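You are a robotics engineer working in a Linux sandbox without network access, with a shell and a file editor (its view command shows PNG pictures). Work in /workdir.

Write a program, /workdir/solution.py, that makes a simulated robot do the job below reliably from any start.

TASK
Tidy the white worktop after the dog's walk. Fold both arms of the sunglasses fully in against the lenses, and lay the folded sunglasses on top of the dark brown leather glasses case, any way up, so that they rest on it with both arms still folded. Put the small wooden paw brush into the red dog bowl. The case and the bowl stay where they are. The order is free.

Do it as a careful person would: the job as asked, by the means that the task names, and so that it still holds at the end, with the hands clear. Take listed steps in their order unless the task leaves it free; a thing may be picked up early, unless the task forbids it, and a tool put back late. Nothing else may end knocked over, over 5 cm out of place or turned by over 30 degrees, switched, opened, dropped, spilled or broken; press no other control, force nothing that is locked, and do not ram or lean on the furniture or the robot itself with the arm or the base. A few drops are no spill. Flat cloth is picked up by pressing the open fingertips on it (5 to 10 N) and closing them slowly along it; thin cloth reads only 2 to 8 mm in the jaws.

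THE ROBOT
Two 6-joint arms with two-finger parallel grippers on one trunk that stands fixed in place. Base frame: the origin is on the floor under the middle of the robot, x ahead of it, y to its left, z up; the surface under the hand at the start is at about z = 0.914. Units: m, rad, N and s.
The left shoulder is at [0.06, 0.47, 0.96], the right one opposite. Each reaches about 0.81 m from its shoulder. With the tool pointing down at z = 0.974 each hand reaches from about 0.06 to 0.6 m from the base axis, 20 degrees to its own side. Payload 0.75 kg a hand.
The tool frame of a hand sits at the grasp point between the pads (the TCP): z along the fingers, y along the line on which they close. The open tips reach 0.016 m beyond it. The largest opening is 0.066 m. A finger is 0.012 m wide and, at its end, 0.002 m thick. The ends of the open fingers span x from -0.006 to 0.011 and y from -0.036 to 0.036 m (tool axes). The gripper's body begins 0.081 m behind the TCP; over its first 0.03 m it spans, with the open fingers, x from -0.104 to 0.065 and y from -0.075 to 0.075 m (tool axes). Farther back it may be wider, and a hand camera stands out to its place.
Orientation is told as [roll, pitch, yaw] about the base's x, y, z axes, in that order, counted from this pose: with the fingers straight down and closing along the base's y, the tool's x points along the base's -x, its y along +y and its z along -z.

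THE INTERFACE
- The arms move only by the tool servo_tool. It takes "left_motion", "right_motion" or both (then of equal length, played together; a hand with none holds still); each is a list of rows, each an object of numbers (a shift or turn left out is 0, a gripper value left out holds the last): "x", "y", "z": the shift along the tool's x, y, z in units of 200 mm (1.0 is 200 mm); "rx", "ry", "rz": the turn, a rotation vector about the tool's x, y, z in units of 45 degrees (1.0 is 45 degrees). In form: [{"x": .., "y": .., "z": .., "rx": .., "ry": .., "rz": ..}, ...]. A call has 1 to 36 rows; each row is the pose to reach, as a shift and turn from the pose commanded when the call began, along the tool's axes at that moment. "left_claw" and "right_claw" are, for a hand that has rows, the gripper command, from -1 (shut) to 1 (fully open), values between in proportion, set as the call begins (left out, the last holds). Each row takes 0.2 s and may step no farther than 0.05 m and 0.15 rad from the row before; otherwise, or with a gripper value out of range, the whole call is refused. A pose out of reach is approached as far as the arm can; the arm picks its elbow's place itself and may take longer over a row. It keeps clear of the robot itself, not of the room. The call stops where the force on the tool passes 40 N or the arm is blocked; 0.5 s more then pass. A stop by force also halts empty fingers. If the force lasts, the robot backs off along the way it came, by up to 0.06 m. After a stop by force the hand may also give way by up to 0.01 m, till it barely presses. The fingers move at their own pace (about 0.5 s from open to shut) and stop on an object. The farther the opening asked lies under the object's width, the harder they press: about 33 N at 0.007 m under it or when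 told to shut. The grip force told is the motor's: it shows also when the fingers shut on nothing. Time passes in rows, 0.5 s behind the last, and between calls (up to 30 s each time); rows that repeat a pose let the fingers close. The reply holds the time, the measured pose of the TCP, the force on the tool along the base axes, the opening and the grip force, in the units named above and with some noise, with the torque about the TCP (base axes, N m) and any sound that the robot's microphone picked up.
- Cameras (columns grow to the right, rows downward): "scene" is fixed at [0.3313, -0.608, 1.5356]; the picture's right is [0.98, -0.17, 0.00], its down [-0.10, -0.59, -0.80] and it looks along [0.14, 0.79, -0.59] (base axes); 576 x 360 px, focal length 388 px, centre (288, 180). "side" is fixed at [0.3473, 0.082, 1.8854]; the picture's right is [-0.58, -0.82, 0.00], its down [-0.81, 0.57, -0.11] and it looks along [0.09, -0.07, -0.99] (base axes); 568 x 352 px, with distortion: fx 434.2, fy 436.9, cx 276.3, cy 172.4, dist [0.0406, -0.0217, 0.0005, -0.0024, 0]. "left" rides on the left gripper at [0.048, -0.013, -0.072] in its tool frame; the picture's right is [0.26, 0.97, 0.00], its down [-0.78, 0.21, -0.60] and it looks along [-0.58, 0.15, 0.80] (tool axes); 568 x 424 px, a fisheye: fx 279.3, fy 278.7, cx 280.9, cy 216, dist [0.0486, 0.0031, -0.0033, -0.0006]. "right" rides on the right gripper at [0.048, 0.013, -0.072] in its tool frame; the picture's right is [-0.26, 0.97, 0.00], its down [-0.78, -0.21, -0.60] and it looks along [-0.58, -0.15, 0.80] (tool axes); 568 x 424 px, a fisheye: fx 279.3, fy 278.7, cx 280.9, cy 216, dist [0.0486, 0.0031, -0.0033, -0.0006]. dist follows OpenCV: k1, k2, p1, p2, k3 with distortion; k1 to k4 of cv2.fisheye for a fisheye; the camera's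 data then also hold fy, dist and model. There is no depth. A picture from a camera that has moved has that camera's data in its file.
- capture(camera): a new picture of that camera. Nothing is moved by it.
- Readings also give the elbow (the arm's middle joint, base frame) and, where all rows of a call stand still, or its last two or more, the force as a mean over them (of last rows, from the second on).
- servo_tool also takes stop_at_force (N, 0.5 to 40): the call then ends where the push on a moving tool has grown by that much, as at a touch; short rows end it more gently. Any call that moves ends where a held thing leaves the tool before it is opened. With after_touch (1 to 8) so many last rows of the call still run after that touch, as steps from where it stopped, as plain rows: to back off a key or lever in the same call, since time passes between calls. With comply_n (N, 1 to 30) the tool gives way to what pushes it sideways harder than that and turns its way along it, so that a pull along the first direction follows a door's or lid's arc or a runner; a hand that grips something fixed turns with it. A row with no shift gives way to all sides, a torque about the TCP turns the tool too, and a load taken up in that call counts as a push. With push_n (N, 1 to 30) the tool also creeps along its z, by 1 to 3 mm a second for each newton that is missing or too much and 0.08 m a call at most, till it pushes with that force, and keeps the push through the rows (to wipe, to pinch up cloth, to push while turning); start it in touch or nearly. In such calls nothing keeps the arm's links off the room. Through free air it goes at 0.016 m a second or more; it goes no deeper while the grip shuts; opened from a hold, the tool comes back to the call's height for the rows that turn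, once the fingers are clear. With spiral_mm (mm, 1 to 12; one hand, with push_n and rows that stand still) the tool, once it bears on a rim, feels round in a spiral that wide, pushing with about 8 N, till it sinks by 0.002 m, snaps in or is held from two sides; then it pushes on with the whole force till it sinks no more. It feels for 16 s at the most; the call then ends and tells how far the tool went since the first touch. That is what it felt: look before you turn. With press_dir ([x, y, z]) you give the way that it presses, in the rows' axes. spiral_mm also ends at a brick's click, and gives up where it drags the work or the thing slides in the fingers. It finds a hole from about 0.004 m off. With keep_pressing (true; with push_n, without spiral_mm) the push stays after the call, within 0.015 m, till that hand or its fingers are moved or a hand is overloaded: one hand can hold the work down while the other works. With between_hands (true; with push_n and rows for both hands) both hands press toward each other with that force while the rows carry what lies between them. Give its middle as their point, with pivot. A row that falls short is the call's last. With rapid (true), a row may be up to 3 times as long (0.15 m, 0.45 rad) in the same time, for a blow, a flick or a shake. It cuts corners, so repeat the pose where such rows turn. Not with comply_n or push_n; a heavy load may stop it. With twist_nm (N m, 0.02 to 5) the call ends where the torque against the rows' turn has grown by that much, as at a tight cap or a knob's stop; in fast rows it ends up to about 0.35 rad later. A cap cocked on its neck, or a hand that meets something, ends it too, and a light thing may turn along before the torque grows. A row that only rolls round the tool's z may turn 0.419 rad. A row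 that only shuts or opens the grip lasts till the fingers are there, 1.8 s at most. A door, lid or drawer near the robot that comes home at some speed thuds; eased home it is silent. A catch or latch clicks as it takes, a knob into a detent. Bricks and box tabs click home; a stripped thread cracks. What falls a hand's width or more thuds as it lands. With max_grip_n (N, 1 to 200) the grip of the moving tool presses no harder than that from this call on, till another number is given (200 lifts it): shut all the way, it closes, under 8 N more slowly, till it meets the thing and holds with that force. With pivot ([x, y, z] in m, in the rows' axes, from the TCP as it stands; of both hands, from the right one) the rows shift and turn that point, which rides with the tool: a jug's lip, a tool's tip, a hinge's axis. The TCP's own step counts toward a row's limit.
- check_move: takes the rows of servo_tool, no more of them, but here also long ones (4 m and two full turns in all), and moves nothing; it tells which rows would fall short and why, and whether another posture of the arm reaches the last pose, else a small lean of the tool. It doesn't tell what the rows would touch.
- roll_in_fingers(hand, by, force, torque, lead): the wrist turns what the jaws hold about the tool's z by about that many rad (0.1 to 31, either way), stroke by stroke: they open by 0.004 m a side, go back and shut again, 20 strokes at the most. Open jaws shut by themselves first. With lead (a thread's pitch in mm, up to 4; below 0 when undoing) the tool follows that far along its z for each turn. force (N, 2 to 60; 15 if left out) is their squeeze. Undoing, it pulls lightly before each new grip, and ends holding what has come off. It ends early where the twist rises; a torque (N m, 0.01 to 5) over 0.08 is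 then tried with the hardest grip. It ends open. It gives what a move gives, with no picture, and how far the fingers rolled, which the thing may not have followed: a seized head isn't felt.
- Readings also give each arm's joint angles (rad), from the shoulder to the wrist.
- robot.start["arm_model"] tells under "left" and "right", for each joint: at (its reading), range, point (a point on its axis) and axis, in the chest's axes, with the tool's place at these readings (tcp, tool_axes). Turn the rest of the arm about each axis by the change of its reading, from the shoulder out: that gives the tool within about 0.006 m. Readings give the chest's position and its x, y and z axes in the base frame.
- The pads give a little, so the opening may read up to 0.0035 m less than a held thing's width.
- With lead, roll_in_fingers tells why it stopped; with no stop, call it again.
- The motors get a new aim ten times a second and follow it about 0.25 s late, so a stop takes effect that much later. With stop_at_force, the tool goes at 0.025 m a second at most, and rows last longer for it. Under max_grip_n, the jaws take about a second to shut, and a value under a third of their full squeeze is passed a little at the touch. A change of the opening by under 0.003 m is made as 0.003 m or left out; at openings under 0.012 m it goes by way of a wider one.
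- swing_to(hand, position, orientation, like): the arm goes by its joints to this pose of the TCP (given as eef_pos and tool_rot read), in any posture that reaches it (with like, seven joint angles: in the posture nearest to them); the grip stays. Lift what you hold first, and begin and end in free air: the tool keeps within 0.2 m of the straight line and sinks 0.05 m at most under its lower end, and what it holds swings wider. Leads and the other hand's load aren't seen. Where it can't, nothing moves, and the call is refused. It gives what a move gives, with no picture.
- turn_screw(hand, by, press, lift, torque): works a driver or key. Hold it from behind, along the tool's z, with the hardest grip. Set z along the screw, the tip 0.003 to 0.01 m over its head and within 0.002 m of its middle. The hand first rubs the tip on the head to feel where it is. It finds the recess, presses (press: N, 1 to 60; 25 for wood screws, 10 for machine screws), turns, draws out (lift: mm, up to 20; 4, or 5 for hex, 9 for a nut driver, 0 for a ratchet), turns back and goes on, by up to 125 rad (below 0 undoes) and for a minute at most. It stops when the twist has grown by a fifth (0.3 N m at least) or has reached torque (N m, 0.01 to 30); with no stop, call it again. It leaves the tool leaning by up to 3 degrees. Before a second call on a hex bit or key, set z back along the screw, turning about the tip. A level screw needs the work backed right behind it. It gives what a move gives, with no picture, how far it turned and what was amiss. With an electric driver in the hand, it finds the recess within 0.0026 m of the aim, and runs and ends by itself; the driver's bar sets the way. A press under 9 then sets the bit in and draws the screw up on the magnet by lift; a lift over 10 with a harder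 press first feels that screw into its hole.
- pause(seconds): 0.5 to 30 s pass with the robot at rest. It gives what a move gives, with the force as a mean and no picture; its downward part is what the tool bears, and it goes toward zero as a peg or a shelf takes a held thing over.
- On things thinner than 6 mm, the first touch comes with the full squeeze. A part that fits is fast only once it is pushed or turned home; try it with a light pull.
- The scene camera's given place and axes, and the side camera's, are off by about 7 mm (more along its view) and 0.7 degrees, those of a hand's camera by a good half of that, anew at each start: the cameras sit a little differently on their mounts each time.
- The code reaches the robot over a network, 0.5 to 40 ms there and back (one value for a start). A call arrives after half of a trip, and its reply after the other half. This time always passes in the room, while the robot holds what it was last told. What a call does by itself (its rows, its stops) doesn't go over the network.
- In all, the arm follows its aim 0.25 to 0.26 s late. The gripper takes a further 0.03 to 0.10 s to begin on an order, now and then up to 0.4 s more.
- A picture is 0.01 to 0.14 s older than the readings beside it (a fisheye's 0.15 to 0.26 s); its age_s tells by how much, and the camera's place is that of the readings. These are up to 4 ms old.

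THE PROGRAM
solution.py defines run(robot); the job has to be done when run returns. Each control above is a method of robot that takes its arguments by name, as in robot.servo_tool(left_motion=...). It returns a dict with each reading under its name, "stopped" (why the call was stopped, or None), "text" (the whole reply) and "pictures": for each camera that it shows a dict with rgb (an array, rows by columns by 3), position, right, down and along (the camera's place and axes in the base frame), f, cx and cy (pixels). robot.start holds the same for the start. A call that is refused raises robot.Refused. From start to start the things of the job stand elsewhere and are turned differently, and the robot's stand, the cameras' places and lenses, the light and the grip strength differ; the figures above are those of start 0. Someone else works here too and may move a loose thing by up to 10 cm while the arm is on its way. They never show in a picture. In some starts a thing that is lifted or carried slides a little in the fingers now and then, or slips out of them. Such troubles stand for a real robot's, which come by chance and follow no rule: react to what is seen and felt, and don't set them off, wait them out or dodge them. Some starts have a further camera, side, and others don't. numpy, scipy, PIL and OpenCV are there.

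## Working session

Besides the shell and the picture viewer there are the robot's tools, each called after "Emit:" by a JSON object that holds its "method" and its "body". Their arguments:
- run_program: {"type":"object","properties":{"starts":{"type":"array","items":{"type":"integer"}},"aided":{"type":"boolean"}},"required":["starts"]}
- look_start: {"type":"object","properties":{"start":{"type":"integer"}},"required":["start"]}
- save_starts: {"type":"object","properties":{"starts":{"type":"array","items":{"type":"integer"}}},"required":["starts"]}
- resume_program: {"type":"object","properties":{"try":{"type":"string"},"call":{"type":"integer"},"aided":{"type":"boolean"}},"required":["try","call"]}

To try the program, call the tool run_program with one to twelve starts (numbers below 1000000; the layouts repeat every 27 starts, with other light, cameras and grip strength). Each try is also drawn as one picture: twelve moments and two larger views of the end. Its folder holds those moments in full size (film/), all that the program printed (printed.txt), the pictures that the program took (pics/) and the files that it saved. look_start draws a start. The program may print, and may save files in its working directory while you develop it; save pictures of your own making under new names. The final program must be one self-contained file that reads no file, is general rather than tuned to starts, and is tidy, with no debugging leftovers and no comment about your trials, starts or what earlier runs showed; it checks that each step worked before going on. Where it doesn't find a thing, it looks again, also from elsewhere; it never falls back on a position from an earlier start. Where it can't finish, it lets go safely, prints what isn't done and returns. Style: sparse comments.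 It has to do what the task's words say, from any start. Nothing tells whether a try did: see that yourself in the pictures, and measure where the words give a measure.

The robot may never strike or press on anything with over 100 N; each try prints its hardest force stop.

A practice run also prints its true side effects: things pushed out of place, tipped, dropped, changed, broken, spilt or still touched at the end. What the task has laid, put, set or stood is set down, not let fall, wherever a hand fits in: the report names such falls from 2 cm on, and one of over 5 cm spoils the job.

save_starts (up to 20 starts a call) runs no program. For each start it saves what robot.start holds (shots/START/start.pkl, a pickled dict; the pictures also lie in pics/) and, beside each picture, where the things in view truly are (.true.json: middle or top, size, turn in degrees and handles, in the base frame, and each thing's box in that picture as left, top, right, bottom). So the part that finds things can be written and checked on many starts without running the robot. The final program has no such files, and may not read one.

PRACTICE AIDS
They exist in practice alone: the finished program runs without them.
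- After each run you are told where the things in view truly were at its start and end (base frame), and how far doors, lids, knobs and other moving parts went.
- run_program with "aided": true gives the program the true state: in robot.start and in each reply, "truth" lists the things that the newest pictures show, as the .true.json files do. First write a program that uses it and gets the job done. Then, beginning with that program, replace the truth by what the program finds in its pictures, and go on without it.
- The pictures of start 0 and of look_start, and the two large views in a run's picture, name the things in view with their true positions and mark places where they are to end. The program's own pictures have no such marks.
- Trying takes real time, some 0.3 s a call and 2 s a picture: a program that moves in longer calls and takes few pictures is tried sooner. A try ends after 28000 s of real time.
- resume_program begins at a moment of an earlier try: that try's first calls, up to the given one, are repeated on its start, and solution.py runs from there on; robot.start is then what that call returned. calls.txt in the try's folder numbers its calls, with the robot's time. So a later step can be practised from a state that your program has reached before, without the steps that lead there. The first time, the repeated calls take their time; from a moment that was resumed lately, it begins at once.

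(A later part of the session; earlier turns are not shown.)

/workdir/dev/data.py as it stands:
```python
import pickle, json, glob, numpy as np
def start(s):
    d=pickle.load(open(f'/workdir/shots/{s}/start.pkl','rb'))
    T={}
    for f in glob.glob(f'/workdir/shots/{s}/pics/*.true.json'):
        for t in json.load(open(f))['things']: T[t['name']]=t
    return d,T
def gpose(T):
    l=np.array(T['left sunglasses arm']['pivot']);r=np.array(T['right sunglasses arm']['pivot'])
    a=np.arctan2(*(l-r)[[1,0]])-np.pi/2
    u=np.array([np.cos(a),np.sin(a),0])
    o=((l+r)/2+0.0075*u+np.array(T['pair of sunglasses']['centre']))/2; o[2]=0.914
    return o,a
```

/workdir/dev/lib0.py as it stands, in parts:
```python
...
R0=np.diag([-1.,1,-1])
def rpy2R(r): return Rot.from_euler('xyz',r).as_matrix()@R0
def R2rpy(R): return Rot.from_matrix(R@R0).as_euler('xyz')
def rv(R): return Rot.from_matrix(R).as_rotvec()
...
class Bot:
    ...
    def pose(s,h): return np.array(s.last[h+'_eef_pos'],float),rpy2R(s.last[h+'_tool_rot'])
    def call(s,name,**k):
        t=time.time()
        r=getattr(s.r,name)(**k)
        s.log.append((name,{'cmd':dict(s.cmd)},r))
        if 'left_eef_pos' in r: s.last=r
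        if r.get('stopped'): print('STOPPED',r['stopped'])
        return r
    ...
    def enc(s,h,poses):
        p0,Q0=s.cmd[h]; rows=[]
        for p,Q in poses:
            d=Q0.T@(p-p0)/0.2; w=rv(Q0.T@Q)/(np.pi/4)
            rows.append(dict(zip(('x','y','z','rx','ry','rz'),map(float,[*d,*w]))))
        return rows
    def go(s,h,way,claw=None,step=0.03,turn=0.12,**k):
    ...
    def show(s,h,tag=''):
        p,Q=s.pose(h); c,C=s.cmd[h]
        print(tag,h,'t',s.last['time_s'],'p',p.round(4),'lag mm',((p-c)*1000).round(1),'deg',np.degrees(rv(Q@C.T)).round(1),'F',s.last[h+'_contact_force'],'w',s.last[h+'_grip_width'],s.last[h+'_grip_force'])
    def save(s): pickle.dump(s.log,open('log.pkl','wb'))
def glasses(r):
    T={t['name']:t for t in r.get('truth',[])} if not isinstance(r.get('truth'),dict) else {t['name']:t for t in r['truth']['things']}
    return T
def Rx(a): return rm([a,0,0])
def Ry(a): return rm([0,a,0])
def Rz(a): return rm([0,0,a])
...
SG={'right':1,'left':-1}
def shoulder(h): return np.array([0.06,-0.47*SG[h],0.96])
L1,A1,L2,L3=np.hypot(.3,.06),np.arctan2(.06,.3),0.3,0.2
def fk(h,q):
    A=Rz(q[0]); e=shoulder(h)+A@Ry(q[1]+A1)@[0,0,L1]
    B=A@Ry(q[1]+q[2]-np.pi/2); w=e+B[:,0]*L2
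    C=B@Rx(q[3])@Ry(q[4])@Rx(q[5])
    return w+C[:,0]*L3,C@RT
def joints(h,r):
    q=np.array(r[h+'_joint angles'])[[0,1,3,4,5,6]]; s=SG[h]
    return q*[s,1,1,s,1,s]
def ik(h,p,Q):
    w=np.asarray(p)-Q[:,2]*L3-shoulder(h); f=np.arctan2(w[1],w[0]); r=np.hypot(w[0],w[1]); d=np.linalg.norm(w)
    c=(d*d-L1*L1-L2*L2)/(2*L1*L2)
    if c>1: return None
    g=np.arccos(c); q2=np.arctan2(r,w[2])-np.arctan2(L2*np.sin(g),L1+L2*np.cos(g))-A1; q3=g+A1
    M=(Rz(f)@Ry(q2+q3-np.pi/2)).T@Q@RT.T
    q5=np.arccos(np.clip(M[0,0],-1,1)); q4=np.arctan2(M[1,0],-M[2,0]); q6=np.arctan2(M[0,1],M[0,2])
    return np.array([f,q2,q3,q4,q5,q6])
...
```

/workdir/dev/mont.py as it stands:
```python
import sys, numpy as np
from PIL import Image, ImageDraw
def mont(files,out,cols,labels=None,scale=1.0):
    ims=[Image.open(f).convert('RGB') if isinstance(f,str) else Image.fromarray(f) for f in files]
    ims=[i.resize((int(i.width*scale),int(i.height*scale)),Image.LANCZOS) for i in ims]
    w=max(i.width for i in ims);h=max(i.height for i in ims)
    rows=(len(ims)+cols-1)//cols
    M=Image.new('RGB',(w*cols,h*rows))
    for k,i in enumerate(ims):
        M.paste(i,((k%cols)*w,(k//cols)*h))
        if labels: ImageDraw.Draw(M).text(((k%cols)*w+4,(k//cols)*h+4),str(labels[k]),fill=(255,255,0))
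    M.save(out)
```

View /workdir/dev/a.png

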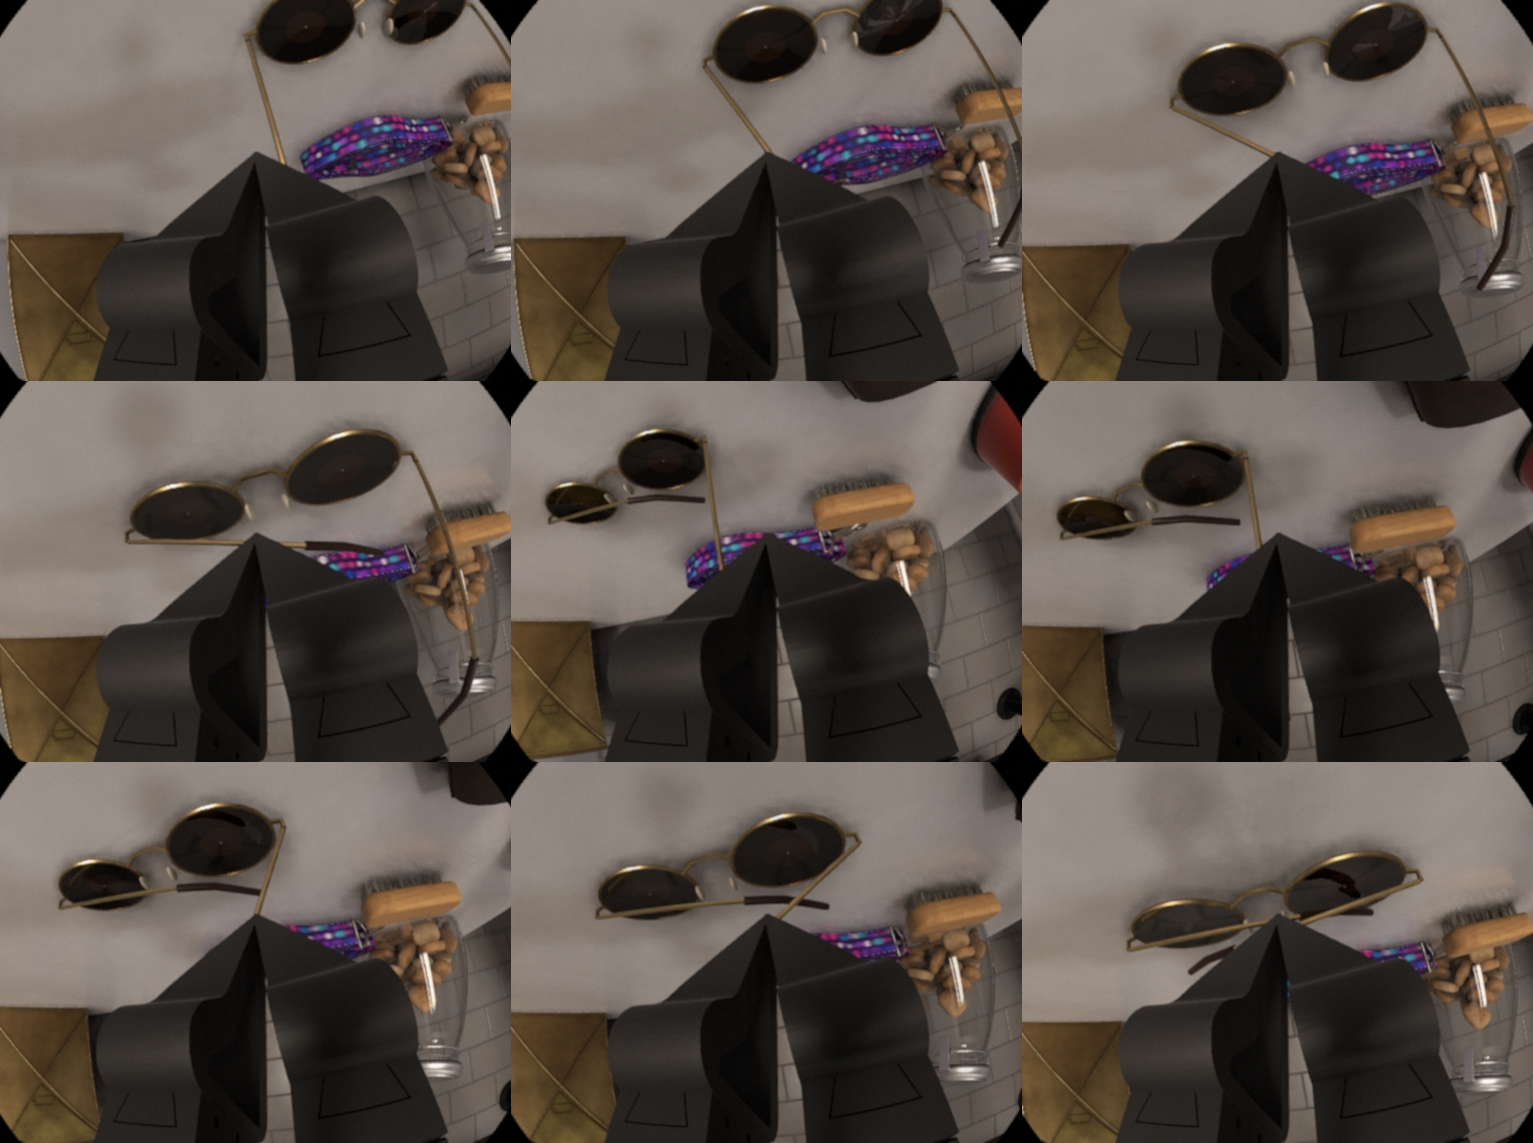

